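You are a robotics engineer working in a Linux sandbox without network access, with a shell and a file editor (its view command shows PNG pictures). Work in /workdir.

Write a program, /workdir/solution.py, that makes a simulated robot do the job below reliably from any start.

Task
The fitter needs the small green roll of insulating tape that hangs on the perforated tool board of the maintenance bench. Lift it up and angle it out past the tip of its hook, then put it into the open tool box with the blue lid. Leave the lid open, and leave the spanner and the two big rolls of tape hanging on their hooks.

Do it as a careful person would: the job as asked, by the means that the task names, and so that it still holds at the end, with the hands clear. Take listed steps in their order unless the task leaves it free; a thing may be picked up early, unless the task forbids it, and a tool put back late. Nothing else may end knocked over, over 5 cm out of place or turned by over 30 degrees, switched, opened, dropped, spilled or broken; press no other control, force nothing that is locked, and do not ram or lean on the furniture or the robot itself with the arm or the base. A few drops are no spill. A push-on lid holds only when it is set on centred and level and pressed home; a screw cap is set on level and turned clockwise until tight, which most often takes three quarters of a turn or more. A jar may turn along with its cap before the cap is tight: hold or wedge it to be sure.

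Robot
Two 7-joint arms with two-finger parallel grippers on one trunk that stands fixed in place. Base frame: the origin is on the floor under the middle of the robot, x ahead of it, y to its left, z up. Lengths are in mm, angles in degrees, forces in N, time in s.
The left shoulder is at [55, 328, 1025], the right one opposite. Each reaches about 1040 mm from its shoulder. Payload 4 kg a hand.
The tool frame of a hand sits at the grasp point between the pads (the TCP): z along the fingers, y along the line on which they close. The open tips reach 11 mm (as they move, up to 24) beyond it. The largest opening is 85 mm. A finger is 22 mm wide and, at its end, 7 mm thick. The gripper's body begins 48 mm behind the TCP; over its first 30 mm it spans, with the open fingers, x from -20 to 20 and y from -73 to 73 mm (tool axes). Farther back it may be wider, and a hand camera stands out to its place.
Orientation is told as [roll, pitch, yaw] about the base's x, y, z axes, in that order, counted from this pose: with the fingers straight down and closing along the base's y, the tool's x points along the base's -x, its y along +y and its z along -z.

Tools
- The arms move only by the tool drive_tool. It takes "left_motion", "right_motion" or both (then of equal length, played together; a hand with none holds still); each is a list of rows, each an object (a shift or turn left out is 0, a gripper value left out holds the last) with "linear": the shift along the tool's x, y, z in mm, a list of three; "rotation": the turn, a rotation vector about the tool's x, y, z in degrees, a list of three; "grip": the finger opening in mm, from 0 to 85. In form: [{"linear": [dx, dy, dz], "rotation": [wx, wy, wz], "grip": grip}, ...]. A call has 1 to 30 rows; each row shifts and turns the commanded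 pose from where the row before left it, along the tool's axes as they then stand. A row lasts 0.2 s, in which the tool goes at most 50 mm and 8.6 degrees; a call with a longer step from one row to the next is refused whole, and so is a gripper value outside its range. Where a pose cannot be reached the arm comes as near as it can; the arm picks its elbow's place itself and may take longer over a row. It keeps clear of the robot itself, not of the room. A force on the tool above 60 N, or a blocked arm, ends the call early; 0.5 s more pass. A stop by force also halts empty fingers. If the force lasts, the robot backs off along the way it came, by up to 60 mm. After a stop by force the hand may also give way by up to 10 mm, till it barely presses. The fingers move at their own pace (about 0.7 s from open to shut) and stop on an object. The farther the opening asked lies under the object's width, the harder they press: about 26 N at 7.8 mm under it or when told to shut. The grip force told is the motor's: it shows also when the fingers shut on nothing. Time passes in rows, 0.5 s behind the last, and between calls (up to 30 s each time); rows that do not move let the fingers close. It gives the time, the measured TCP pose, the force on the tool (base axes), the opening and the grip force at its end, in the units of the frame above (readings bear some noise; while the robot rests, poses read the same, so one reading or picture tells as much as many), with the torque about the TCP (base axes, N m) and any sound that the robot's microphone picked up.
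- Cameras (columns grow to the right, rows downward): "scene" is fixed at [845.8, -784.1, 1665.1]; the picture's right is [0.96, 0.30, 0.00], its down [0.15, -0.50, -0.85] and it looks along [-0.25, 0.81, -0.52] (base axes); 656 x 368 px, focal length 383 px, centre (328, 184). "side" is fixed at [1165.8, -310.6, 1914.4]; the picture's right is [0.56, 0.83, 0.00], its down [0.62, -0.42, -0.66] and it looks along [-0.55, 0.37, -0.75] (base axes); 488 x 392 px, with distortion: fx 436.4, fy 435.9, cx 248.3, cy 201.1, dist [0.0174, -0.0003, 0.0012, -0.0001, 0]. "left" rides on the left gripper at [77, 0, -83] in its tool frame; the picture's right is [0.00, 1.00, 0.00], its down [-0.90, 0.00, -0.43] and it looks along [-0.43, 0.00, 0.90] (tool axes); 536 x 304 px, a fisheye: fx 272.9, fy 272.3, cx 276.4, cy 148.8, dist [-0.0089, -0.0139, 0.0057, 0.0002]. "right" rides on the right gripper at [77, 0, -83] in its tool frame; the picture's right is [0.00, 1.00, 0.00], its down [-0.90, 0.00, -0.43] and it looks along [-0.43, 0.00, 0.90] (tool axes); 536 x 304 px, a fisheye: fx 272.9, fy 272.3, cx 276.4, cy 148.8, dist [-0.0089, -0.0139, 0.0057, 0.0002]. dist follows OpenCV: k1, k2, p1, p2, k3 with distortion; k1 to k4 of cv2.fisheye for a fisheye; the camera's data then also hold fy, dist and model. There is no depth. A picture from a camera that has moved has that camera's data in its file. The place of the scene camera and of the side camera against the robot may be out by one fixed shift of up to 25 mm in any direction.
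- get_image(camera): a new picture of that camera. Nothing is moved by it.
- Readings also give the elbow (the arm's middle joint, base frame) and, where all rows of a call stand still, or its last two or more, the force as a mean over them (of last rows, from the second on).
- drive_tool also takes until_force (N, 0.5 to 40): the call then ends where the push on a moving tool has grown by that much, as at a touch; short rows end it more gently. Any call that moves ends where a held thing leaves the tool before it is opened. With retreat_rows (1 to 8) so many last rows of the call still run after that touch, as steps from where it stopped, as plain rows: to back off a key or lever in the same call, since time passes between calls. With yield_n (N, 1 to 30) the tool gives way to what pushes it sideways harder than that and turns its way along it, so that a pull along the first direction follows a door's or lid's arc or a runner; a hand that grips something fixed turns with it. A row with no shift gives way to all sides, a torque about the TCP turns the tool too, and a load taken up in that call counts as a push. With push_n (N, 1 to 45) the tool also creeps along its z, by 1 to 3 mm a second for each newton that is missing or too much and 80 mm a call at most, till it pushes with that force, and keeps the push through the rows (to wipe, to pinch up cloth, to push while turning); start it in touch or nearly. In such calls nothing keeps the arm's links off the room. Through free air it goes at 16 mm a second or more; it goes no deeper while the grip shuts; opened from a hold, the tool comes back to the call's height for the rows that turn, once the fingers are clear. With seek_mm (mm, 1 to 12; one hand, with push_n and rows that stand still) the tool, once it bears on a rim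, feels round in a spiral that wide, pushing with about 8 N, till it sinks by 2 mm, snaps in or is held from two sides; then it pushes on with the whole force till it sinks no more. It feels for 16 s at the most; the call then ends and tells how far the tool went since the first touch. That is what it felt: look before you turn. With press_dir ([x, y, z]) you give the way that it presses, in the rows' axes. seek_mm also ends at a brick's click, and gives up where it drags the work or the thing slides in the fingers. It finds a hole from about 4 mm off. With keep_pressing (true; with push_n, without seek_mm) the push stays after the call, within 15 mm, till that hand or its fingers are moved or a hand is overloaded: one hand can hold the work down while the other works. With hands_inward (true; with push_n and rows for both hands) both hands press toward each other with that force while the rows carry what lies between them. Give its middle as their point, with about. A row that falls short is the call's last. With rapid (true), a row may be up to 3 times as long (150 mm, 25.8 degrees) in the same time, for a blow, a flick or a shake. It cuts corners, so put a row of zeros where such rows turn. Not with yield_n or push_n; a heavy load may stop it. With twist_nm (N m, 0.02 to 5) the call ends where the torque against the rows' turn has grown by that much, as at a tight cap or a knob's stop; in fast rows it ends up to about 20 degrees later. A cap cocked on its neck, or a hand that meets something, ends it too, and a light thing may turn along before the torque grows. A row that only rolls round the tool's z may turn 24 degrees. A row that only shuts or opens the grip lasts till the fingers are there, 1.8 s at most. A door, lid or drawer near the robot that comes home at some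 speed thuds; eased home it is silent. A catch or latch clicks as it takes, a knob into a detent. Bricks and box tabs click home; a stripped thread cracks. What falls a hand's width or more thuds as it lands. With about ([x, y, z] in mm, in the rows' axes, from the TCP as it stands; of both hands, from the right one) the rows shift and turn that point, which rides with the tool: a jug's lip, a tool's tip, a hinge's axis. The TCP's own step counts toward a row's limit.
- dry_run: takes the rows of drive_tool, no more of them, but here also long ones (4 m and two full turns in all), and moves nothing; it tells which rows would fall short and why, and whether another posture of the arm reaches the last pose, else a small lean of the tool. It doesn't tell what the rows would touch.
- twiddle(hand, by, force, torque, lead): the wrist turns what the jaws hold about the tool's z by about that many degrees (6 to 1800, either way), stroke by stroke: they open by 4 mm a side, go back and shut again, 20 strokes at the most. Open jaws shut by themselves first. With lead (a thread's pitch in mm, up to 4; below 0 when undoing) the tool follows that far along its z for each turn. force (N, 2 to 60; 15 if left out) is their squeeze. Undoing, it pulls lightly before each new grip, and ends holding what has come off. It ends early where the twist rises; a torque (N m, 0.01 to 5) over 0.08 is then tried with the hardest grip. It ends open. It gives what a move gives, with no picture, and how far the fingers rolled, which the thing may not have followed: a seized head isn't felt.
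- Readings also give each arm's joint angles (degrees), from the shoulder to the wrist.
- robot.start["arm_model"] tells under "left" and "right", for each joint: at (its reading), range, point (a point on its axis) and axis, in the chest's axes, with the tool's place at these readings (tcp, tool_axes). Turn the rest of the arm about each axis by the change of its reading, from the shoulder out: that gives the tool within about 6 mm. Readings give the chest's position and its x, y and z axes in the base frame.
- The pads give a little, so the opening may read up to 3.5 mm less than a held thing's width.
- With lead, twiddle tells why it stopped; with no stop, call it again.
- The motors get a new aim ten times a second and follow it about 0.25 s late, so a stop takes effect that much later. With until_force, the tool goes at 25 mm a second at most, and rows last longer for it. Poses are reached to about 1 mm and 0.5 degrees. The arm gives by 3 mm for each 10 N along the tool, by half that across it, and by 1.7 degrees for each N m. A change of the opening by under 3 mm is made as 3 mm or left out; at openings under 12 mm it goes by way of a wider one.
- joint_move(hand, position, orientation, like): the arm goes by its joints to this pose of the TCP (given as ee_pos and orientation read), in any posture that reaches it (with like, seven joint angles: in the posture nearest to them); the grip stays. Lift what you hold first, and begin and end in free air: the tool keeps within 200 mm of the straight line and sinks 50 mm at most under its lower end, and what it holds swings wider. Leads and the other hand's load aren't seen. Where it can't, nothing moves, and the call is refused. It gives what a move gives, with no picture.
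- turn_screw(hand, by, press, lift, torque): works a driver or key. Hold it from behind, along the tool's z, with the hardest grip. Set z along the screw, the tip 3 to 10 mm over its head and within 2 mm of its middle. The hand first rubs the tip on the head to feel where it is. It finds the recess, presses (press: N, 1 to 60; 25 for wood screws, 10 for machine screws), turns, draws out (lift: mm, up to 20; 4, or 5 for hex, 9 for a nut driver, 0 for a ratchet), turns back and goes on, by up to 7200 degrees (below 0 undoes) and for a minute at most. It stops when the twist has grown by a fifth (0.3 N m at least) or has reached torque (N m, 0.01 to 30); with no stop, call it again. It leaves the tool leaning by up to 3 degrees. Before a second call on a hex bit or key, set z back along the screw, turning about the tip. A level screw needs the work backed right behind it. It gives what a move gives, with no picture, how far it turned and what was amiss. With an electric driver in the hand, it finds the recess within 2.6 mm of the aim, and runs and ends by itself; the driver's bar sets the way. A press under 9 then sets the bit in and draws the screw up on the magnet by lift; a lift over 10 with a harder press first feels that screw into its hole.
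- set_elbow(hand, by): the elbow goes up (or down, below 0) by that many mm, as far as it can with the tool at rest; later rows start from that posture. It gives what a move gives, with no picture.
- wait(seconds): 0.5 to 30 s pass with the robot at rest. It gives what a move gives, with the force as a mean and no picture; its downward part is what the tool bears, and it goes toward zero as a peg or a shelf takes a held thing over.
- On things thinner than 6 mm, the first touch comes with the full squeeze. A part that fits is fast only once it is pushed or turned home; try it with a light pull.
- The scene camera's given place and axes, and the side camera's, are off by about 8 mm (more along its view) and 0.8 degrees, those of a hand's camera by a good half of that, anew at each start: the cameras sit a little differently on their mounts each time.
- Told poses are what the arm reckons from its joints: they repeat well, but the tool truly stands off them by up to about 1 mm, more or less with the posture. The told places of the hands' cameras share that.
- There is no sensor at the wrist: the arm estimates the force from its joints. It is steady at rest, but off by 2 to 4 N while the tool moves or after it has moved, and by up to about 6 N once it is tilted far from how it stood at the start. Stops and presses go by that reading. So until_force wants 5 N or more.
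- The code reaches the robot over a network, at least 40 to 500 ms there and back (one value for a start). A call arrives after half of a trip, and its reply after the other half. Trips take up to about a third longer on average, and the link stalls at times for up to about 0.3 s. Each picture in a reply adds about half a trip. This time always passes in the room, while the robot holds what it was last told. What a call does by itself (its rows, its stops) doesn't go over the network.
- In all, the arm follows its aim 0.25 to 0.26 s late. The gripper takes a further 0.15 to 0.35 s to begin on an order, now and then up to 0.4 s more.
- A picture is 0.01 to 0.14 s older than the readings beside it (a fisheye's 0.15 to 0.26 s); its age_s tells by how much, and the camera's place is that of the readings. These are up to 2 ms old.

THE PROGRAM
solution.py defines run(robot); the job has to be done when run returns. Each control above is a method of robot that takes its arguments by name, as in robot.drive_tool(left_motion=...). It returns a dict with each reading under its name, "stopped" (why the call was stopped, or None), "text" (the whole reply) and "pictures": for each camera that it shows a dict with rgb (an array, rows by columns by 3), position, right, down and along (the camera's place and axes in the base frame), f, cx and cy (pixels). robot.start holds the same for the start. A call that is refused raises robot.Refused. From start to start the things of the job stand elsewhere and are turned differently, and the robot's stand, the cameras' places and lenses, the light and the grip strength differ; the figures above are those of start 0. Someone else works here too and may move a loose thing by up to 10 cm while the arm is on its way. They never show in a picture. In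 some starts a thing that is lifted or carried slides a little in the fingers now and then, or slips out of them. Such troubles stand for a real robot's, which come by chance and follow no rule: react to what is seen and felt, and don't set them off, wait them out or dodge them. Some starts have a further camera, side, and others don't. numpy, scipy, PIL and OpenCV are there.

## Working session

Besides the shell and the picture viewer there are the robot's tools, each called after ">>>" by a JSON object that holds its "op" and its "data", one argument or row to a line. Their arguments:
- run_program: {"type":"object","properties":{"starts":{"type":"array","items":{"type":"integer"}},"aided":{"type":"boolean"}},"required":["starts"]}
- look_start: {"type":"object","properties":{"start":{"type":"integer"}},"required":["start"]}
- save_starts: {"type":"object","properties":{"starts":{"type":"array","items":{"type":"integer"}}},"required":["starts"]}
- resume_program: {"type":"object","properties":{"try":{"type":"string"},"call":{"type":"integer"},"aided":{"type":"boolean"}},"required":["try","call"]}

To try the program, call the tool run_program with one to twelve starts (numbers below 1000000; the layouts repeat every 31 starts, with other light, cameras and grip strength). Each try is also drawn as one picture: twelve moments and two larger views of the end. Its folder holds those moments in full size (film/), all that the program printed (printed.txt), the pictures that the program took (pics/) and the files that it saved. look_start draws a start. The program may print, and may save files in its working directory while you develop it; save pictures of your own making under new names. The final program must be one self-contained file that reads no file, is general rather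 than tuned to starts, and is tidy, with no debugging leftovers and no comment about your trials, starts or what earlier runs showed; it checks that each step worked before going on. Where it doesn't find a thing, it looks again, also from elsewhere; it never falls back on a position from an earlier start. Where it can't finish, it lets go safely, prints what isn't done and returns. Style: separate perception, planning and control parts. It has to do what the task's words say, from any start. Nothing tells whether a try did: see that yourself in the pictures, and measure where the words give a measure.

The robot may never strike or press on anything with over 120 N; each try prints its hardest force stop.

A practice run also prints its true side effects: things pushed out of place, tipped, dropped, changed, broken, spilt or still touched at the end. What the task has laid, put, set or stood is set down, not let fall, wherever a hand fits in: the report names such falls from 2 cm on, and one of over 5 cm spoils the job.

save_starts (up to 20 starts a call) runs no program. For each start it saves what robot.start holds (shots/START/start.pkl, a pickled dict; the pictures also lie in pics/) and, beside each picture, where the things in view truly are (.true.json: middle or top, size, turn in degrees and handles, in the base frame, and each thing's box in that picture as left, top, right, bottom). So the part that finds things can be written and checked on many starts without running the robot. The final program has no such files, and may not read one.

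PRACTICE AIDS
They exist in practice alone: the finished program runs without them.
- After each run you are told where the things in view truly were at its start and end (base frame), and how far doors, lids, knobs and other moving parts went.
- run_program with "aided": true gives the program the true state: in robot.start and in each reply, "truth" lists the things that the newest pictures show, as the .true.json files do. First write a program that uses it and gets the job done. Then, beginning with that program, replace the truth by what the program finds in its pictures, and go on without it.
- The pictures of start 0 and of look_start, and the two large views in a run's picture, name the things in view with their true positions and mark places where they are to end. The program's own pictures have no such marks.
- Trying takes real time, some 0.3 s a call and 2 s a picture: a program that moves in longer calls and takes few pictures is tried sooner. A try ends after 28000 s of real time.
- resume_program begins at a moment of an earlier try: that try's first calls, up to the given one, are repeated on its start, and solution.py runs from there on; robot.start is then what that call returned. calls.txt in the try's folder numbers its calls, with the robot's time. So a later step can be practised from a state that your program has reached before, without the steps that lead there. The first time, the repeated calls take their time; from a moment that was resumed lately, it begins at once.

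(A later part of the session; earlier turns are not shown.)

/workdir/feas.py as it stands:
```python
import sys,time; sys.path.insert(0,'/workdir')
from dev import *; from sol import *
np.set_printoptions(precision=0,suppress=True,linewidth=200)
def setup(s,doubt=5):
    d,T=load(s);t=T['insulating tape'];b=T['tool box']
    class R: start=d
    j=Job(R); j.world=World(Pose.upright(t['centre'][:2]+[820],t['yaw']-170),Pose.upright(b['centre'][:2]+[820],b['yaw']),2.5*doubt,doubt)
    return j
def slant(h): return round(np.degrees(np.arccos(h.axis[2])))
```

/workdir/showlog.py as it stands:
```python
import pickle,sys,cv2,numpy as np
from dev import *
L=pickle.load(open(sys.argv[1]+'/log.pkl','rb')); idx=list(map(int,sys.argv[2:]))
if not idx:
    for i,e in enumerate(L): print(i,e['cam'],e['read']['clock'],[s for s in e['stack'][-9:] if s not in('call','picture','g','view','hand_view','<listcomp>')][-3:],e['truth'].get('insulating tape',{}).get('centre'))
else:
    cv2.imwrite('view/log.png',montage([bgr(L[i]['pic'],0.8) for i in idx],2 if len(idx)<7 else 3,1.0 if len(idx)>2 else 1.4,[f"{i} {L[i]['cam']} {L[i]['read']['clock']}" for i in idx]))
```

>>> {"op": "run_program", "data": {
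  "starts": [33,34,36,37,38,42,45,46,47,49,50,51],
  "aided": true
}}

```text
start 33: the program ran to its end; ended at 76 s after 40 calls; force stops 0; side effects: none; picture: runs/010_start33/film.png
truly, at the start (base frame, mm): insulating tape middle [782.0, 220.0, 1220.0], turned 170.0 degrees; tool box middle [699.0, -204.0, 881.0], turned -57.0 degrees; spanner middle [781.0, 240.0, 1330.0], turned -104.0 degrees
truly, at the end (base frame, mm): insulating tape middle [740.0, -221.0, 833.0], turned 99.0 degrees; tool box middle [699.0, -204.0, 882.0], turned -57.0 degrees; tool box lid middle [845.0, -108.0, 1037.0], turned to 105.0 degrees (shut 0.0, open 105.0); spanner middle [1038.0, -300.0, 824.0], turned 15.0 degrees; maintenance bench upper drawer middle [570.0, -238.0, 680.0], slid to 0.0 (shut 0.0, open 416.0); workshop cloth middle [1051.0, 3.0, 820.0], its own corners [[975.0, -119.0, 821.0], [1168.0, -77.0, 821.0], [1126.0, 118.0, 821.0], [933.0, 76.0, 821.0]], 100% lying open; spanner middle [781.0, 240.0, 1330.0], turned -104.0 degrees
truly, parts that move: tool box lid turns from 0 (shut) to 105 (open) degrees: 105 at the start, 105 to 105 on the way, 105 at the end; maintenance bench upper drawer slides from 0 (shut) to 416 (open) mm: 0 at the start, 0 to 0 on the way, 0 at the end; maintenance bench second drawer slides from 0 (shut) to 416 (open) mm: -0 at the start, -0 to -0 on the way, -0 at the end
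Done: the roll lies in the tool box.

start 34: the program ran to its end; ended at 92 s after 53 calls; force stops 0; side effects: none; picture: runs/010_start34/film.png
truly, at the start (base frame, mm): insulating tape middle [832.0, 320.0, 1220.0], turned 170.0 degrees; tool box middle [633.0, -164.0, 881.0], turned 118.0 degrees; tool box lid middle [479.0, -247.0, 1037.0], turned to 105.0 degrees (shut 0.0, open 105.0); spanner middle [831.0, 340.0, 1330.0], turned -104.0 degrees
truly, at the end (base frame, mm): insulating tape middle [656.0, -188.0, 833.0], turned 77.0 degrees; tool box middle [633.0, -164.0, 882.0], turned 118.0 degrees; tool box lid middle [479.0, -247.0, 1037.0], turned to 105.0 degrees (shut 0.0, open 105.0); maintenance bench upper drawer middle [620.0, -138.0, 680.0], slid to 0.0 (shut 0.0, open 416.0)
truly, parts that move: tool box lid turns from 0 (shut) to 105 (open) degrees: 105 at the start, 105 to 105 on the way, 105 at the end; maintenance bench upper drawer slides from 0 (shut) to 416 (open) mm: 0 at the start, 0 to 0 on the way, 0 at the end; maintenance bench second drawer slides from 0 (shut) to 416 (open) mm: -0 at the start, -0 to -0 on the way, -0 at the end; maintenance bench third drawer slides from 0 (shut) to 416 (open) mm: 0 at the start, 0 to 0 on the way, 0 at the end
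Done: the roll lies in the tool box.

start 36: the program ran to its end; ended at 108 s after 51 calls; force stops 0; side effects: none; picture: runs/010_start36/film.png
truly, at the start (base frame, mm): insulating tape middle [782.0, 270.0, 1220.0], turned 170.0 degrees; tool box middle [676.0, -158.0, 881.0], turned 115.0 degrees; tool box lid middle [518.0, -232.0, 1037.0], turned to 105.0 degrees (shut 0.0, open 105.0); spanner middle [781.0, 290.0, 1330.0], turned -104.0 degrees
truly, at the end (base frame, mm): insulating tape middle [682.0, -151.0, 833.0], turned 80.0 degrees; tool box middle [676.0, -158.0, 882.0], turned 115.0 degrees; tool box lid middle [518.0, -232.0, 1037.0], turned to 105.0 degrees (shut 0.0, open 105.0); maintenance bench upper drawer middle [570.0, -188.0, 680.0], slid to 0.0 (shut 0.0, open 416.0)
truly, parts that move: tool box lid turns from 0 (shut) to 105 (open) degrees: 105 at the start, 105 to 105 on the way, 105 at the end; maintenance bench upper drawer slides from 0 (shut) to 416 (open) mm: 0 at the start, 0 to 0 on the way, 0 at the end; maintenance bench second drawer slides from 0 (shut) to 416 (open) mm: -0 at the start, -0 to -0 on the way, -0 at the end
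Done: the roll lies in the tool box.

start 37: the program ran to its end; ended at 90 s after 48 calls; force stops 0; side effects: none; picture: runs/010_start37/film.png
truly, at the start (base frame, mm): insulating tape middle [782.0, 220.0, 1220.0], turned 170.0 degrees; tool box middle [651.0, -290.0, 881.0], turned -41.0 degrees; tool box lid middle [765.0, -158.0, 1037.0], turned to 105.0 degrees (shut 0.0, open 105.0); spanner middle [781.0, 240.0, 1330.0], turned -104.0 degrees
truly, at the end (base frame, mm): insulating tape middle [692.0, -291.0, 833.0], turned 113.0 degrees; tool box middle [651.0, -290.0, 882.0], turned -41.0 degrees; tool box lid middle [765.0, -158.0, 1037.0], turned to 105.0 degrees (shut 0.0, open 105.0); maintenance bench upper drawer middle [570.0, -238.0, 680.0], slid to 0.0 (shut 0.0, open 416.0); spanner middle [781.0, 240.0, 1330.0], turned -104.0 degrees
truly, parts that move: tool box lid turns from 0 (shut) to 105 (open) degrees: 105 at the start, 105 to 105 on the way, 105 at the end; maintenance bench upper drawer slides from 0 (shut) to 416 (open) mm: 0 at the start, 0 to 0 on the way, 0 at the end; maintenance bench second drawer slides from 0 (shut) to 416 (open) mm: -0 at the start, -0 to -0 on the way, -0 at the end
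Done: the roll lies in the tool box.

start 38: the program ran to its end; ended at 112 s after 54 calls; force stops 0; side effects: none; picture: runs/010_start38/film.png
truly, at the start (base frame, mm): insulating tape middle [782.0, 220.0, 1220.0], turned 170.0 degrees; tool box middle [626.0, -337.0, 881.0], turned 162.0 degrees; tool box lid middle [573.0, -503.0, 1037.0], turned to 105.0 degrees (shut 0.0, open 105.0); spanner middle [781.0, 240.0, 1330.0], turned -104.0 degrees
truly, at the end (base frame, mm): insulating tape middle [689.0, -371.0, 833.0], turned 59.0 degrees; tool box middle [626.0, -337.0, 882.0], turned 162.0 degrees; tool box lid middle [573.0, -503.0, 1037.0], turned to 105.0 degrees (shut 0.0, open 105.0); maintenance bench upper drawer middle [570.0, -238.0, 680.0], slid to 0.0 (shut 0.0, open 416.0); spanner middle [781.0, 240.0, 1330.0], turned -104.0 degrees
truly, parts that move: tool box lid turns from 0 (shut) to 105 (open) degrees: 105 at the start, 105 to 105 on the way, 105 at the end; maintenance bench upper drawer slides from 0 (shut) to 416 (open) mm: 0 at the start, 0 to 0 on the way, 0 at the end; maintenance bench second drawer slides from 0 (shut) to 416 (open) mm: -0 at the start, -0 to -0 on the way, -0 at the end
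Done: the roll lies in the tool box.

start 42: the program ran to its end; ended at 89 s after 43 calls; force stops 0; side effects: none; picture: runs/010_start42/film.png
truly, at the start (base frame, mm): insulating tape middle [832.0, 270.0, 1220.0], turned 170.0 degrees; tool box middle [707.0, -141.0, 881.0], turned 177.0 degrees; tool box lid middle [697.0, -315.0, 1037.0], turned to 105.0 degrees (shut 0.0, open 105.0); spanner middle [831.0, 290.0, 1330.0], turned -104.0 degrees
truly, at the end (base frame, mm): insulating tape middle [707.0, -153.0, 833.0], turned 74.0 degrees; tool box middle [707.0, -141.0, 882.0], turned 177.0 degrees; tool box lid middle [697.0, -315.0, 1037.0], turned to 105.0 degrees (shut 0.0, open 105.0); maintenance bench upper drawer middle [620.0, -188.0, 680.0], slid to 0.0 (shut 0.0, open 416.0)
truly, parts that move: tool box lid turns from 0 (shut) to 105 (open) degrees: 105 at the start, 105 to 105 on the way, 105 at the end; maintenance bench upper drawer slides from 0 (shut) to 416 (open) mm: 0 at the start, 0 to 0 on the way, 0 at the end; maintenance bench second drawer slides from 0 (shut) to 416 (open) mm: -0 at the start, -0 to -0 on the way, -0 at the end; maintenance bench third drawer slides from 0 (shut) to 416 (open) mm: 0 at the start, 0 to 0 on the way, 0 at the end
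Done: the roll lies in the tool box.

start 45: the program ran to its end; ended at 79 s after 41 calls; force stops 0; side effects: none; picture: runs/010_start45/film.png
truly, at the start (base frame, mm): insulating tape middle [782.0, 220.0, 1220.0], turned 170.0 degrees; tool box middle [748.0, -191.0, 881.0], turned -64.0 degrees; spanner middle [781.0, 240.0, 1330.0], turned -104.0 degrees
truly, at the end (base frame, mm): insulating tape middle [773.0, -177.0, 833.0], turned 75.0 degrees; tool box middle [748.0, -191.0, 882.0], turned -64.0 degrees; tool box lid middle [905.0, -114.0, 1037.0], turned to 105.0 degrees (shut 0.0, open 105.0); workshop cloth middle [1051.0, 3.0, 820.0], its own corners [[975.0, -119.0, 821.0], [1168.0, -77.0, 821.0], [1126.0, 118.0, 821.0], [933.0, 76.0, 821.0]], 100% lying open; maintenance bench upper drawer middle [570.0, -238.0, 680.0], slid to 0.0 (shut 0.0, open 416.0); spanner middle [781.0, 240.0, 1330.0], turned -104.0 degrees
truly, parts that move: tool box lid turns from 0 (shut) to 105 (open) degrees: 105 at the start, 105 to 105 on the way, 105 at the end; maintenance bench upper drawer slides from 0 (shut) to 416 (open) mm: 0 at the start, 0 to 0 on the way, 0 at the end; maintenance bench second drawer slides from 0 (shut) to 416 (open) mm: -0 at the start, -0 to -0 on the way, -0 at the end
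Done: the roll lies in the tool box.

start 46: the program ran to its end; ended at 90 s after 45 calls; force stops 0; side effects: none; picture: runs/010_start46/film.png
truly, at the start (base frame, mm): insulating tape middle [832.0, 270.0, 1220.0], turned 170.0 degrees; tool box middle [758.0, -228.0, 881.0], turned 171.0 degrees; tool box lid middle [731.0, -401.0, 1037.0], turned to 105.0 degrees (shut 0.0, open 105.0); spanner middle [831.0, 290.0, 1330.0], turned -104.0 degrees
truly, at the end (base frame, mm): insulating tape middle [761.0, -242.0, 833.0], turned 49.0 degrees; tool box middle [758.0, -228.0, 882.0], turned 171.0 degrees; tool box lid middle [731.0, -401.0, 1037.0], turned to 105.0 degrees (shut 0.0, open 105.0); maintenance bench upper drawer middle [620.0, -188.0, 680.0], slid to 0.0 (shut 0.0, open 416.0); spanner middle [831.0, 290.0, 1330.0], turned -104.0 degrees
truly, parts that move: tool box lid turns from 0 (shut) to 105 (open) degrees: 105 at the start, 105 to 105 on the way, 105 at the end; maintenance bench upper drawer slides from 0 (shut) to 416 (open) mm: 0 at the start, 0 to 0 on the way, 0 at the end
Done: the roll lies in the tool box.

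start 47: the program ran to its end; ended at 120 s after 64 calls; force stops 0; side effects: none; picture: runs/010_start47/film.png
truly, at the start (base frame, mm): insulating tape middle [782.0, 220.0, 1220.0], turned 170.0 degrees; tool box middle [625.0, -218.0, 881.0], turned 154.0 degrees; tool box lid middle [548.0, -375.0, 1037.0], turned to 105.0 degrees (shut 0.0, open 105.0); spanner middle [781.0, 240.0, 1330.0], turned -104.0 degrees
truly, at the end (base frame, mm): insulating tape middle [587.0, -208.0, 833.0], turned 43.0 degrees; tool box middle [625.0, -218.0, 882.0], turned 154.0 degrees; tool box lid middle [548.0, -375.0, 1037.0], turned to 105.0 degrees (shut 0.0, open 105.0); maintenance bench upper drawer middle [570.0, -238.0, 680.0], slid to 0.0 (shut 0.0, open 416.0); spanner middle [781.0, 240.0, 1330.0], turned -104.0 degrees
truly, parts that move: tool box lid turns from 0 (shut) to 105 (open) degrees: 105 at the start, 105 to 105 on the way, 105 at the end; maintenance bench upper drawer slides from 0 (shut) to 416 (open) mm: 0 at the start, 0 to 0 on the way, 0 at the end; maintenance bench second drawer slides from 0 (shut) to 416 (open) mm: -0 at the start, -0 to -0 on the way, -0 at the end; maintenance bench third drawer slides from 0 (shut) to 416 (open) mm: 0 at the start, 0 to 0 on the way, 0 at the end
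Setback: the tool box has been moved.
Done: the roll lies in the tool box.

start 49: the program ran to its end; ended at 86 s after 42 calls; force stops 0; side effects: none; picture: runs/010_start49/film.png
truly, at the start (base frame, mm): insulating tape middle [832.0, 320.0, 1220.0], turned 170.0 degrees; tool box middle [762.0, -175.0, 881.0], turned -76.0 degrees; spanner middle [831.0, 340.0, 1330.0], turned -104.0 degrees
truly, at the end (base frame, mm): insulating tape middle [781.0, -204.0, 833.0], turned 60.0 degrees; tool box middle [762.0, -175.0, 882.0], turned -76.0 degrees; tool box lid middle [931.0, -133.0, 1037.0], turned to 105.0 degrees (shut 0.0, open 105.0); maintenance bench upper drawer middle [620.0, -138.0, 680.0], slid to 0.0 (shut 0.0, open 416.0)
truly, parts that move: tool box lid turns from 0 (shut) to 105 (open) degrees: 105 at the start, 105 to 105 on the way, 105 at the end; maintenance bench upper drawer slides from 0 (shut) to 416 (open) mm: 0 at the start, 0 to 0 on the way, 0 at the end; maintenance bench second drawer slides from 0 (shut) to 416 (open) mm: -0 at the start, -0 to -0 on the way, -0 at the end
Done: the roll lies in the tool box.

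start 50: the program ran to its end; ended at 116 s after 67 calls; force stops 0; side effects: none; picture: runs/010_start50/film.png
truly, at the start (base frame, mm): insulating tape middle [832.0, 320.0, 1220.0], turned 170.0 degrees; tool box middle [807.0, -145.0, 881.0], turned -101.0 degrees; spanner middle [831.0, 340.0, 1330.0], turned -104.0 degrees
truly, at the end (base frame, mm): insulating tape middle [826.0, -183.0, 833.0], turned -148.0 degrees; tool box middle [807.0, -145.0, 882.0], turned -101.0 degrees; tool box lid middle [978.0, -179.0, 1037.0], turned to 105.0 degrees (shut 0.0, open 105.0); spanner middle [1150.0, -255.0, 824.0], turned 15.0 degrees; maintenance bench upper drawer middle [620.0, -138.0, 680.0], slid to 0.0 (shut 0.0, open 416.0); workshop cloth middle [1101.0, 103.0, 820.0], its own corners [[1025.0, -19.0, 821.0], [1218.0, 23.0, 821.0], [1176.0, 218.0, 821.0], [983.0, 176.0, 821.0]], 100% lying open
truly, parts that move: tool box lid turns from 0 (shut) to 105 (open) degrees: 105 at the start, 105 to 105 on the way, 105 at the end; maintenance bench upper drawer slides from 0 (shut) to 416 (open) mm: 0 at the start, 0 to 0 on the way, 0 at the end; maintenance bench second drawer slides from 0 (shut) to 416 (open) mm: -0 at the start, -0 to -0 on the way, -0 at the end
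Setback: the roll has slipped out of the fingers.
Done: the roll lies in the tool box.

start 51: the program ran to its end; ended at 86 s after 53 calls; force stops 0; side effects: none; picture: runs/010_start51/film.png
truly, at the start (base frame, mm): insulating tape middle [782.0, 320.0, 1220.0], turned 170.0 degrees; tool box middle [732.0, -259.0, 881.0], turned 3.0 degrees; tool box lid middle [723.0, -85.0, 1037.0], turned to 105.0 degrees (shut 0.0, open 105.0)
truly, at the end (base frame, mm): insulating tape middle [698.0, -273.0, 833.0], turned 76.0 degrees; tool box middle [732.0, -259.0, 882.0], turned 3.0 degrees; tool box lid middle [723.0, -85.0, 1037.0], turned to 105.0 degrees (shut 0.0, open 105.0); maintenance bench upper drawer middle [570.0, -138.0, 680.0], slid to 0.0 (shut 0.0, open 416.0)
truly, parts that move: tool box lid turns from 0 (shut) to 105 (open) degrees: 105 at the start, 105 to 105 on the way, 105 at the end; maintenance bench upper drawer slides from 0 (shut) to 416 (open) mm: 0 at the start, 0 to 0 on the way, 0 at the end; maintenance bench second drawer slides from 0 (shut) to 416 (open) mm: -0 at the start, -0 to -0 on the way, -0 at the end
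Done: the roll lies in the tool box.
```

```bash
cd /workdir; grep -c "NO SIDE" runs/010_*/full.txt | tr '\n' ' '; echo; grep -v "^   .* joint" runs/010_start47/full.txt | cut -c1-130; python3 showlog.py runs/010_start47; echo; sed -n '/^seize/,$p' runs/010_start50/full.txt | cut -c1-150; grep -h -E "box err|REFUSED|MOVED" runs/010_*/full.txt | cut -c1-150
```

```text
runs/010_start33/full.txt:1 runs/010_start34/full.txt:0 runs/010_start36/full.txt:0 runs/010_start37/full.txt:1 runs/010_start38/full.txt:0 runs/010_start42/full.txt:1 runs/010_start45/full.txt:1 runs/010_start46/full.txt:1 runs/010_start47/full.txt:0 runs/010_start49/full.txt:1 runs/010_start50/full.txt:0 runs/010_start51/full.txt:0 
survey [ 620.6 -167.8  820. ] 154.8
hanging_roll err [0.1 4.8 1.6] yaw 1.0 shifts {'right': array([-1.3,  2.7, -1.7])}
inspect_box box err [1.4 0.4] -0.1
box_has_moved True
Setback: the tool box has been moved.
hanging_roll err [0.4 0.9 3.5] yaw 1.0 shifts {'right': array([-0.5,  3.4, -2.3])}
inspect_box box err [ 4.2 -1.7] -0.1
box_has_moved False
hanging_roll err [ 1.  -0.3  2. ] yaw 1.0 shifts {'right': array([-0.1,  3.6, -2.5])}
   73.3 drive r [ 737.1  151.1 1221.4] q [  7.  43. -41.  80.  17. -22. -79.] F [-3.6  2.9 -0.1] o 85.2  gap 82  
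hanging_roll err [ 0.  -1.2  0.8] yaw 1.0 shifts {'right': array([-0.1,  3.8, -2.4])}
seize right gap 50 merit 126 slant 45 z [6.9 7.2 0. ] qend [  2.  36. -45.  69.  19.   9. -70.]
   78.2 drive r [ 778.5  206.4 1221.6] q [ 16.  50. -37.  63.  14. -15. -76.] F [-3.5  2.9 -0.7] o 85.2  gap 27  
   79.8 drive r [ 778.7  206.4 1221.1] q [ 16.  50. -37.  63.  14. -15. -76.] F [-4.2  2.9 -1. ] o 60.0  gap 27  
   85.4 drive r [ 778.8  146.1 1267. ] q [ 12.  42. -38.  55.  16.  14. -67.] F [-3.2  3.6  0.3] o 60.0  gap 61  
   88.0 drive r [ 743.1   96.7 1266.8] q [  2.  36. -44.  69.  14.   9. -65.] F [-3.2  2.6 -0.1] o 60.0  gap 102  
box_has_moved False
inspect_hold c [-6.   0.6 10.5] ax [-6.8  0.2  7.4] true [-7.   0.4 11.5]
box_has_moved False
lay right gap 21 merit 25 slant 43 z [ 3.8 -3.7 -8.5] qend [   2.   48.  -46.   99.   76.   68. -149.]
inspect_hold c [-5.2  0.9 10.4] ax [-6.9  0.   7.3] true [-6.8  0.3 11.5]
   107.2 drive r [ 584.4 -210.9  865.7] q [   4.   46.  -42.   99.   72.   66. -146.] F [-1.6  1.6  1.4] o 60.0  gap 2  
   110.4 drive r [ 583.9 -211.2  855.1] q [   4.   47.  -42.   99.   74.   66. -148.] F [-0.6  1.3  2.3] o 60.0  gap -8 stopped in
   112.0 drive r [ 583.9 -211.2  855.1] q [   4.   47.  -42.   99.   74.   66. -148.] F [-0.5  1.3  1.8] o 76.0  gap -8  
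   113.6 drive r [ 584.3 -211.6  880.6] q [   3.   44.  -43.   98.   71.   67. -144.] F [0.2 1.3 1.2] o 76.0  gap 20  
   116.2 drive r [ 583.3 -211.6 1023.5] q [  -1.   34.  -50.   86.   59.   79. -126.] F [-0.7  0.8  1.5] o 76.0  gap 52  
   117.8 drive r [ 583.4 -211.6 1023.7] q [  -1.   34.  -50.   86.   58.   79. -126.] F [-0.7  1.1  1.8] o 85.2  gap 52  
lay true [587.0, -208.0, 833.0] tilt 180
box_has_moved False
Done: the roll lies in the tool box.
0 right 9.9 ['advance', 'inspect_hook', 'look'] [782.0, 220.0, 1220.0]
1 right 16.7 ['know_box', 'inspect_box', 'look'] [782.0, 220.0, 1220.0]
2 scene 16.7 ['advance', 'know_box', 'inspect_box'] [782.0, 220.0, 1220.0]
3 side 16.7 ['advance', 'know_box', 'inspect_box'] [782.0, 220.0, 1220.0]
4 scene 36.1 ['take_from_hook', 'go_for_roll', 'box_has_moved'] [782.0, 220.0, 1220.0]
5 right 43.0 ['advance', 'inspect_hook', 'look'] [782.0, 220.0, 1220.0]
6 right 53.2 ['know_box', 'inspect_box', 'look'] [782.0, 220.0, 1220.0]
7 scene 53.2 ['advance', 'know_box', 'inspect_box'] [782.0, 220.0, 1220.0]
8 side 53.2 ['advance', 'know_box', 'inspect_box'] [782.0, 220.0, 1220.0]
9 scene 69.3 ['take_from_hook', 'go_for_roll', 'box_has_moved'] [782.0, 220.0, 1220.0]
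10 side 69.3 ['take_from_hook', 'go_for_roll', 'box_has_moved'] [782.0, 220.0, 1220.0]
11 right 71.2 ['do', 'advance', 'take_from_hook'] [782.0, 220.0, 1220.0]
12 right 74.5 ['do', 'advance', 'take_from_hook'] [782.0, 220.0, 1220.0]
13 scene 88.0 ['deliver', 'know_box', 'box_has_moved'] [747.0, 109.0, 1262.0]
14 side 88.0 ['deliver', 'know_box', 'box_has_moved'] [746.0, 109.0, 1262.0]
15 right 89.8 ['advance', 'deliver', 'inspect_hold'] [746.0, 109.0, 1262.0]
16 scene 98.0 ['advance', 'deliver', 'box_has_moved'] [586.0, -209.0, 1011.0]
17 side 98.0 ['advance', 'deliver', 'box_has_moved'] [586.0, -209.0, 1011.0]
18 right 99.8 ['deliver', 'lay', 'inspect_hold'] [586.0, -209.0, 1011.0]
19 right 118.9 ['run', 'do', 'advance'] [587.0, -208.0, 833.0]
20 scene 118.9 ['lies_in_box', 'know_box', 'box_has_moved'] [587.0, -208.0, 833.0]
21 side 118.9 ['lies_in_box', 'know_box', 'box_has_moved'] [587.0, -208.0, 833.0]

seize right gap 50 merit 87 slant 50 z [7.5 6.5 1.3] qend [ 25.  45. -21.  54. -18.  -2. -36.]
   49.3 drive r [ 827.   308.  1222.1] q [ 33.  66. -29.  30.  -3. -13. -54.] F [1.5 1.4 0.6] o 85.2  gap 27  
   51.1 drive r [ 827.3  307.6 1223.5] q [ 33.  66. -29.  30.  -3. -13. -54.] F [1.9 0.4 0.1] o 60.8  gap 27  
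   54.5 drive r [ 826.6  275.8 1248.5] q [ 36.  58.  -4.  26. -13.  12. -52.] F [1.6 2.  0. ] o 48.4  gap 32 stopped in row 15 (right hand): the held 
   56.3 drive r [ 826.6  276.2 1248.4] q [ 36.  58.  -4.  26. -13.  12. -53.] F [ 1.   1.9 -0.9] o 85.2  gap 31  
   59.8 drive r [ 734.6  203.2 1204.5] q [ 17.  49. -38.  78.   1. -39. -56.] F [3.  2.4 0.2] o 85.2  gap 104  
Setback: the roll has slipped out of the fingers.
   61.6 joint r [ 686.7  147.9 1215.5] q [  9.  38. -36.  91.  16. -34. -51.] F [ 2.9  0.5 -0.4] o 85.2  dq 0.7 gap 164  
hanging_roll err [ 0.5 -0.2  2.3] yaw -6.7 shifts {'right': array([-5.4, -1.2, 12.1])}
box_has_moved False
   68.0 joint r [ 735.3  217.  1203.3] q [ 19.  50. -38.  76.   0. -38. -55.] F [ 2.2  0.1 -1.1] o 85.2  dq 0.7 gap 126  
box_has_moved False
hanging_roll err [ 0.1 -0.2  2.9] yaw -6.7 shifts {'right': array([-5.4, -1.9, 12.7])}
   71.8 drive r [ 781.1  269.  1212.3] q [ 26.  57. -35.  56.  -3. -28. -52.] F [3.  0.9 0.9] o 85.2  gap 79  
hanging_roll err [ 0.2 -0.4  2.5] yaw -6.7 shifts {'right': array([-5.5, -1.7, 13.5])}
seize right gap 50 merit 93 slant 50 z [7.5 6.5 1.3] qend [ 27.  45. -20.  53. -33.  -2. -22.]
   76.8 drive r [ 826.6  320.9 1221.1] q [ 35.  68. -29.  26.  -9. -11. -47.] F [2.3 0.  0.3] o 85.2  gap 27  
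   78.5 drive r [ 826.8  320.7 1221.1] q [ 34.  68. -30.  26.  -7. -10. -48.] F [1.9 0.2 1.3] o 60.8  gap 27  
   84.1 drive r [ 826.8  258.2 1267.5] q [ 36.  56.   1.  28. -25.  13. -44.] F [ 1.6  1.1 -0.2] o 60.8  gap 63  
   85.7 drive r [ 787.9  216.1 1258.9] q [ 28.  45. -18.  53. -23.  -2. -33.] F [ 3.4  0.8 -0.4] o 60.8  gap 105  
box_has_moved False
inspect_hold c [-4.5 -0.1 10.5] ax [-7.4  0.4  6.7] true [-6.2  2.  11.2]
   93.7 joint r [ 834.2 -132.  1041.9] q [  2.  47. -14.  51. -11.  47.  40.] F [ 2.1  2.7 -0.8] o 60.8  dq 1.6 gap 52  
   95.0 joint r [ 825.4 -182.1 1023.1] q [ -1.  48. -12.  50. -12.  52.  49.] F [0.9 0.  0.1] o 60.1  dq 0.2 gap 44  
box_has_moved False
lay right gap 15 merit 19 slant 48 z [ 4.8  3.5 -8.1] qend [ -3.  57. -15.  64. -13.  30.  57.]
inspect_hold c [-6.2  0.   9.8] ax [-6.6  0.3  7.5] true [-8.4 -1.  12.4]
   103.9 drive r [ 824.8 -179.7  860.9] q [ -3.  56. -16.  64. -12.  31.  56.] F [ 1.9 -0.8  0.6] o 60.1  gap -2  
   106.8 drive r [ 825.9 -180.6  853.1] q [ -3.  57. -16.  64. -12.  30.  57.] F [2.4 1.5 2. ] o 60.1  gap -10 stopped in row 11 (right hand): the for
   108.3 drive r [ 825.7 -180.3  852.9] q [ -3.  57. -16.  64. -12.  30.  57.] F [2.3 1.9 1.1] o 76.0  gap -11  
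   110.1 drive r [ 825.8 -180.3  878.1] q [ -3.  55. -16.  63. -12.  33.  56.] F [-0.2  1.7  0.9] o 76.0  gap 15  
   112.7 drive r [ 824.8 -180.8 1023.4] q [ -1.  48. -13.  50. -10.  52.  49.] F [ 1.2  1.5 -0.9] o 76.0  gap 45  
   114.2 drive r [ 824.9 -181.  1023.5] q [ -1.  48. -13.  50. -11.  52.  49.] F [ 1.1  1.5 -1. ] o 84.8  gap 45  
lay true [826.0, -183.0, 833.0] tilt 180
box_has_moved False
Done: the roll lies in the tool box.
inspect_box box err [1.4 0.1] 0.5
inspect_box box err [1.4 0.4] 0.3
inspect_box box err [ 2.2 -0.9] 0.2
inspect_box box err [-1.8  2.3] 0.5
inspect_box box err [-2.9  3.7] 0.3
inspect_box box err [-1.1  2.3] -1.0
inspect_box box err [-0.1  4. ] 0.2
inspect_box box err [-5.8  4.8] -0.6
   REFUSED joint_move was refused: it found no way there; nothing moved
inspect_box box err [1.4 0.4] -0.1
inspect_box box err [ 4.2 -1.7] -0.1
inspect_box box err [-2.9  1.9] 0.2
inspect_box box err [-4.8  3.9] -0.6
inspect_box box err [ 1.3 -2.7] 0.2
```

```bash
cd /workdir; export OMP_NUM_THREADS=1; head -12 runs/010_start50/full.txt | cut -c1-150; ls runs/010_start47 runs/010_start47/pics | head -40; python3 showlog.py runs/010_start47 2 3 4 7; cat tsurvey.py
```

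```text
survey [ 818.9 -143.8  820. ] -100.8
   3.5 joint r [ 480.8 -369.1 1158.6] q [-124.  -22.  -80.   86.  -37.   86. -132.] F [0.9 0.8 1.4] o 85.2  dq 0.9 gap 72  
   5.9 joint r [ 643.2 -134.9 1210.9] q [-129.  -30.  -99.   73.  -69.   79. -133.] F [ 2.4 -1.4  0.7] o 85.2  dq 1.3 gap 88  
   8.3 joint r [ 692.3   94.7 1284.3] q [-135.  -39. -117.   61. -102.   72. -133.] F [ 2.1 -1.1 -1.6] o 85.2  dq 2.5 gap 114  
hanging_roll err [2.8 3.3 0.1] yaw 0.3 shifts {'right': array([-5.3, -2.5, 12.9])}
   14.2 joint r [ 735.6  -17.  1189.6] q [-123.  -42. -102.   69.  -79.   56.  -64.] F [ 2.6  0.8 -1.5] o 85.2  dq 1.5 gap 88  
   18.5 joint r [ 728.4 -146.8 1217.9] q [-111.  -44.  -89.   78.  -54.   39.    5.] F [1.1 1.6 0.1] o 85.2  dq 0.5 gap 70  
inspect_box box err [-4.8  3.9] -0.6
   25.9 joint l [ 227.4  177.3 1115.3] q [-15.   6. -47.  94.  -8. 102. 160.] F [ 1.2 -1.1  2.5] o 85.2  dq 0.4 gap 76  
   28.8 joint r [ 676.5 -393.1 1370.2] q [-114.  -35.  -72.   83.  -56.   34.    1.] F [-0.1  2.3  1.1] o 85.2  dq 1.3 gap 47  
   30.4 joint r [ 514.8 -630.  1460.7] q [-116.  -25.  -53.   88.  -56.   28.   -4.] F [0.8 1.9 1.4] o 85.2  dq 4.2 gap 49  
   32.8 joint r [ 578.3 -584.1 1496.6] q [-83.  -8. -48.  85. -43.  12. -18.] F [-0.5  3.4 -0.6] o 85.2  dq 1.8 gap 114  
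runs/010_start47:
calls.txt
film
film.png
full.txt
log.pkl
pics
printed.txt
solution.py

runs/010_start47/pics:
000_left.json
000_left.png
000_right.json
000_right.png
000_scene.json
000_scene.png
000_side.json
000_side.png
005_right.json
005_right.png
010_right.json
010_right.png
011_scene.json
011_scene.png
012_side.json
012_side.png
018_scene.json
018_scene.png
026_right.json
026_right.png
034_right.json
034_right.png
035_scene.json
035_scene.png
036_side.json
036_side.png
043_scene.json
043_scene.png
044_side.json
import sys; sys.path.insert(0,'/workdir')
from feas import *
np.set_printoptions(precision=1,suppress=True)
def allballs(arms,Q):
    B=[arms[h].balls(Q[h]) for h in HANDS];return np.concatenate([b[0][0] for b in B]),np.concatenate([b[1] for b in B])+3
def err(a,b): return 'None' if a is None else '(%4.0f %4.0f %5.1f)'%(*b.to_local(a.p)[:2],wrapped(a.yaw-b.yaw))
if __name__=='__main__':
  for s in map(int,sys.argv[1:]):
    d,w,arms,Q=setup(s);t0=time.time();B=allballs(arms,Q);V={c:View(p,B) for c,p in d['pictures'].items()}
    out=f'{s:2d} bench '+' '.join(err(find_bench([V[c]]),w.bench) for c in ('scene','side'))
    b=find_bench([V['scene']])or w.bench
    x=find_box([V[c] for c in ('scene','left','right')],b);out+=' box '+err(x,w.box)
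    if x:
      for c in ('scene','side','left','right'):
        f,q=fit_box(V[c],x,50); out+=f' {c[:2]}'+(err(f,w.box)+'%.2f'%q if q>.15 else '-')
    print(out,'%.0fs'%(time.time()-t0),flush=True)
```

>>> {"op": "save_starts", "data": {
  "starts": [40,41,42,43,44,45,46,47,48,49,50,51,52,53,54,55,56,57,58,59]
}}

```text
shots/40: start.pkl, pics/000_scene.true.json, pics/000_right.true.json, pics/000_left.true.json, pics/000_side.true.json
shots/41: start.pkl, pics/000_scene.true.json, pics/000_right.true.json, pics/000_left.true.json, pics/000_side.true.json
shots/42: start.pkl, pics/000_scene.true.json, pics/000_right.true.json, pics/000_left.true.json, pics/000_side.true.json
shots/43: start.pkl, pics/000_scene.true.json, pics/000_right.true.json, pics/000_left.true.json, pics/000_side.true.json
shots/44: start.pkl, pics/000_scene.true.json, pics/000_right.true.json, pics/000_left.true.json, pics/000_side.true.json
shots/45: start.pkl, pics/000_scene.true.json, pics/000_right.true.json, pics/000_left.true.json, pics/000_side.true.json
shots/46: start.pkl, pics/000_scene.true.json, pics/000_right.true.json, pics/000_left.true.json, pics/000_side.true.json
shots/47: start.pkl, pics/000_scene.true.json, pics/000_right.true.json, pics/000_left.true.json, pics/000_side.true.json
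shots/48: start.pkl, pics/000_scene.true.json, pics/000_right.true.json, pics/000_left.true.json, pics/000_side.true.json
shots/49: start.pkl, pics/000_scene.true.json, pics/000_right.true.json, pics/000_left.true.json, pics/000_side.true.json
shots/50: start.pkl, pics/000_scene.true.json, pics/000_right.true.json, pics/000_left.true.json, pics/000_side.true.json
shots/51: start.pkl, pics/000_scene.true.json, pics/000_right.true.json, pics/000_left.true.json, pics/000_side.true.json
shots/52: start.pkl, pics/000_scene.true.json, pics/000_right.true.json, pics/000_left.true.json, pics/000_side.true.json
shots/53: start.pkl, pics/000_scene.true.json, pics/000_right.true.json, pics/000_left.true.json, pics/000_side.true.json
shots/54: start.pkl, pics/000_scene.true.json, pics/000_right.true.json, pics/000_left.true.json, pics/000_side.true.json
shots/55: start.pkl, pics/000_scene.true.json, pics/000_right.true.json, pics/000_left.true.json, pics/000_side.true.json
shots/56: start.pkl, pics/000_scene.true.json, pics/000_right.true.json, pics/000_left.true.json, pics/000_side.true.json
shots/57: start.pkl, pics/000_scene.true.json, pics/000_right.true.json, pics/000_left.true.json, pics/000_side.true.json
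shots/58: start.pkl, pics/000_scene.true.json, pics/000_right.true.json, pics/000_left.true.json, pics/000_side.true.json
shots/59: start.pkl, pics/000_scene.true.json, pics/000_right.true.json, pics/000_left.true.json, pics/000_side.true.json
```

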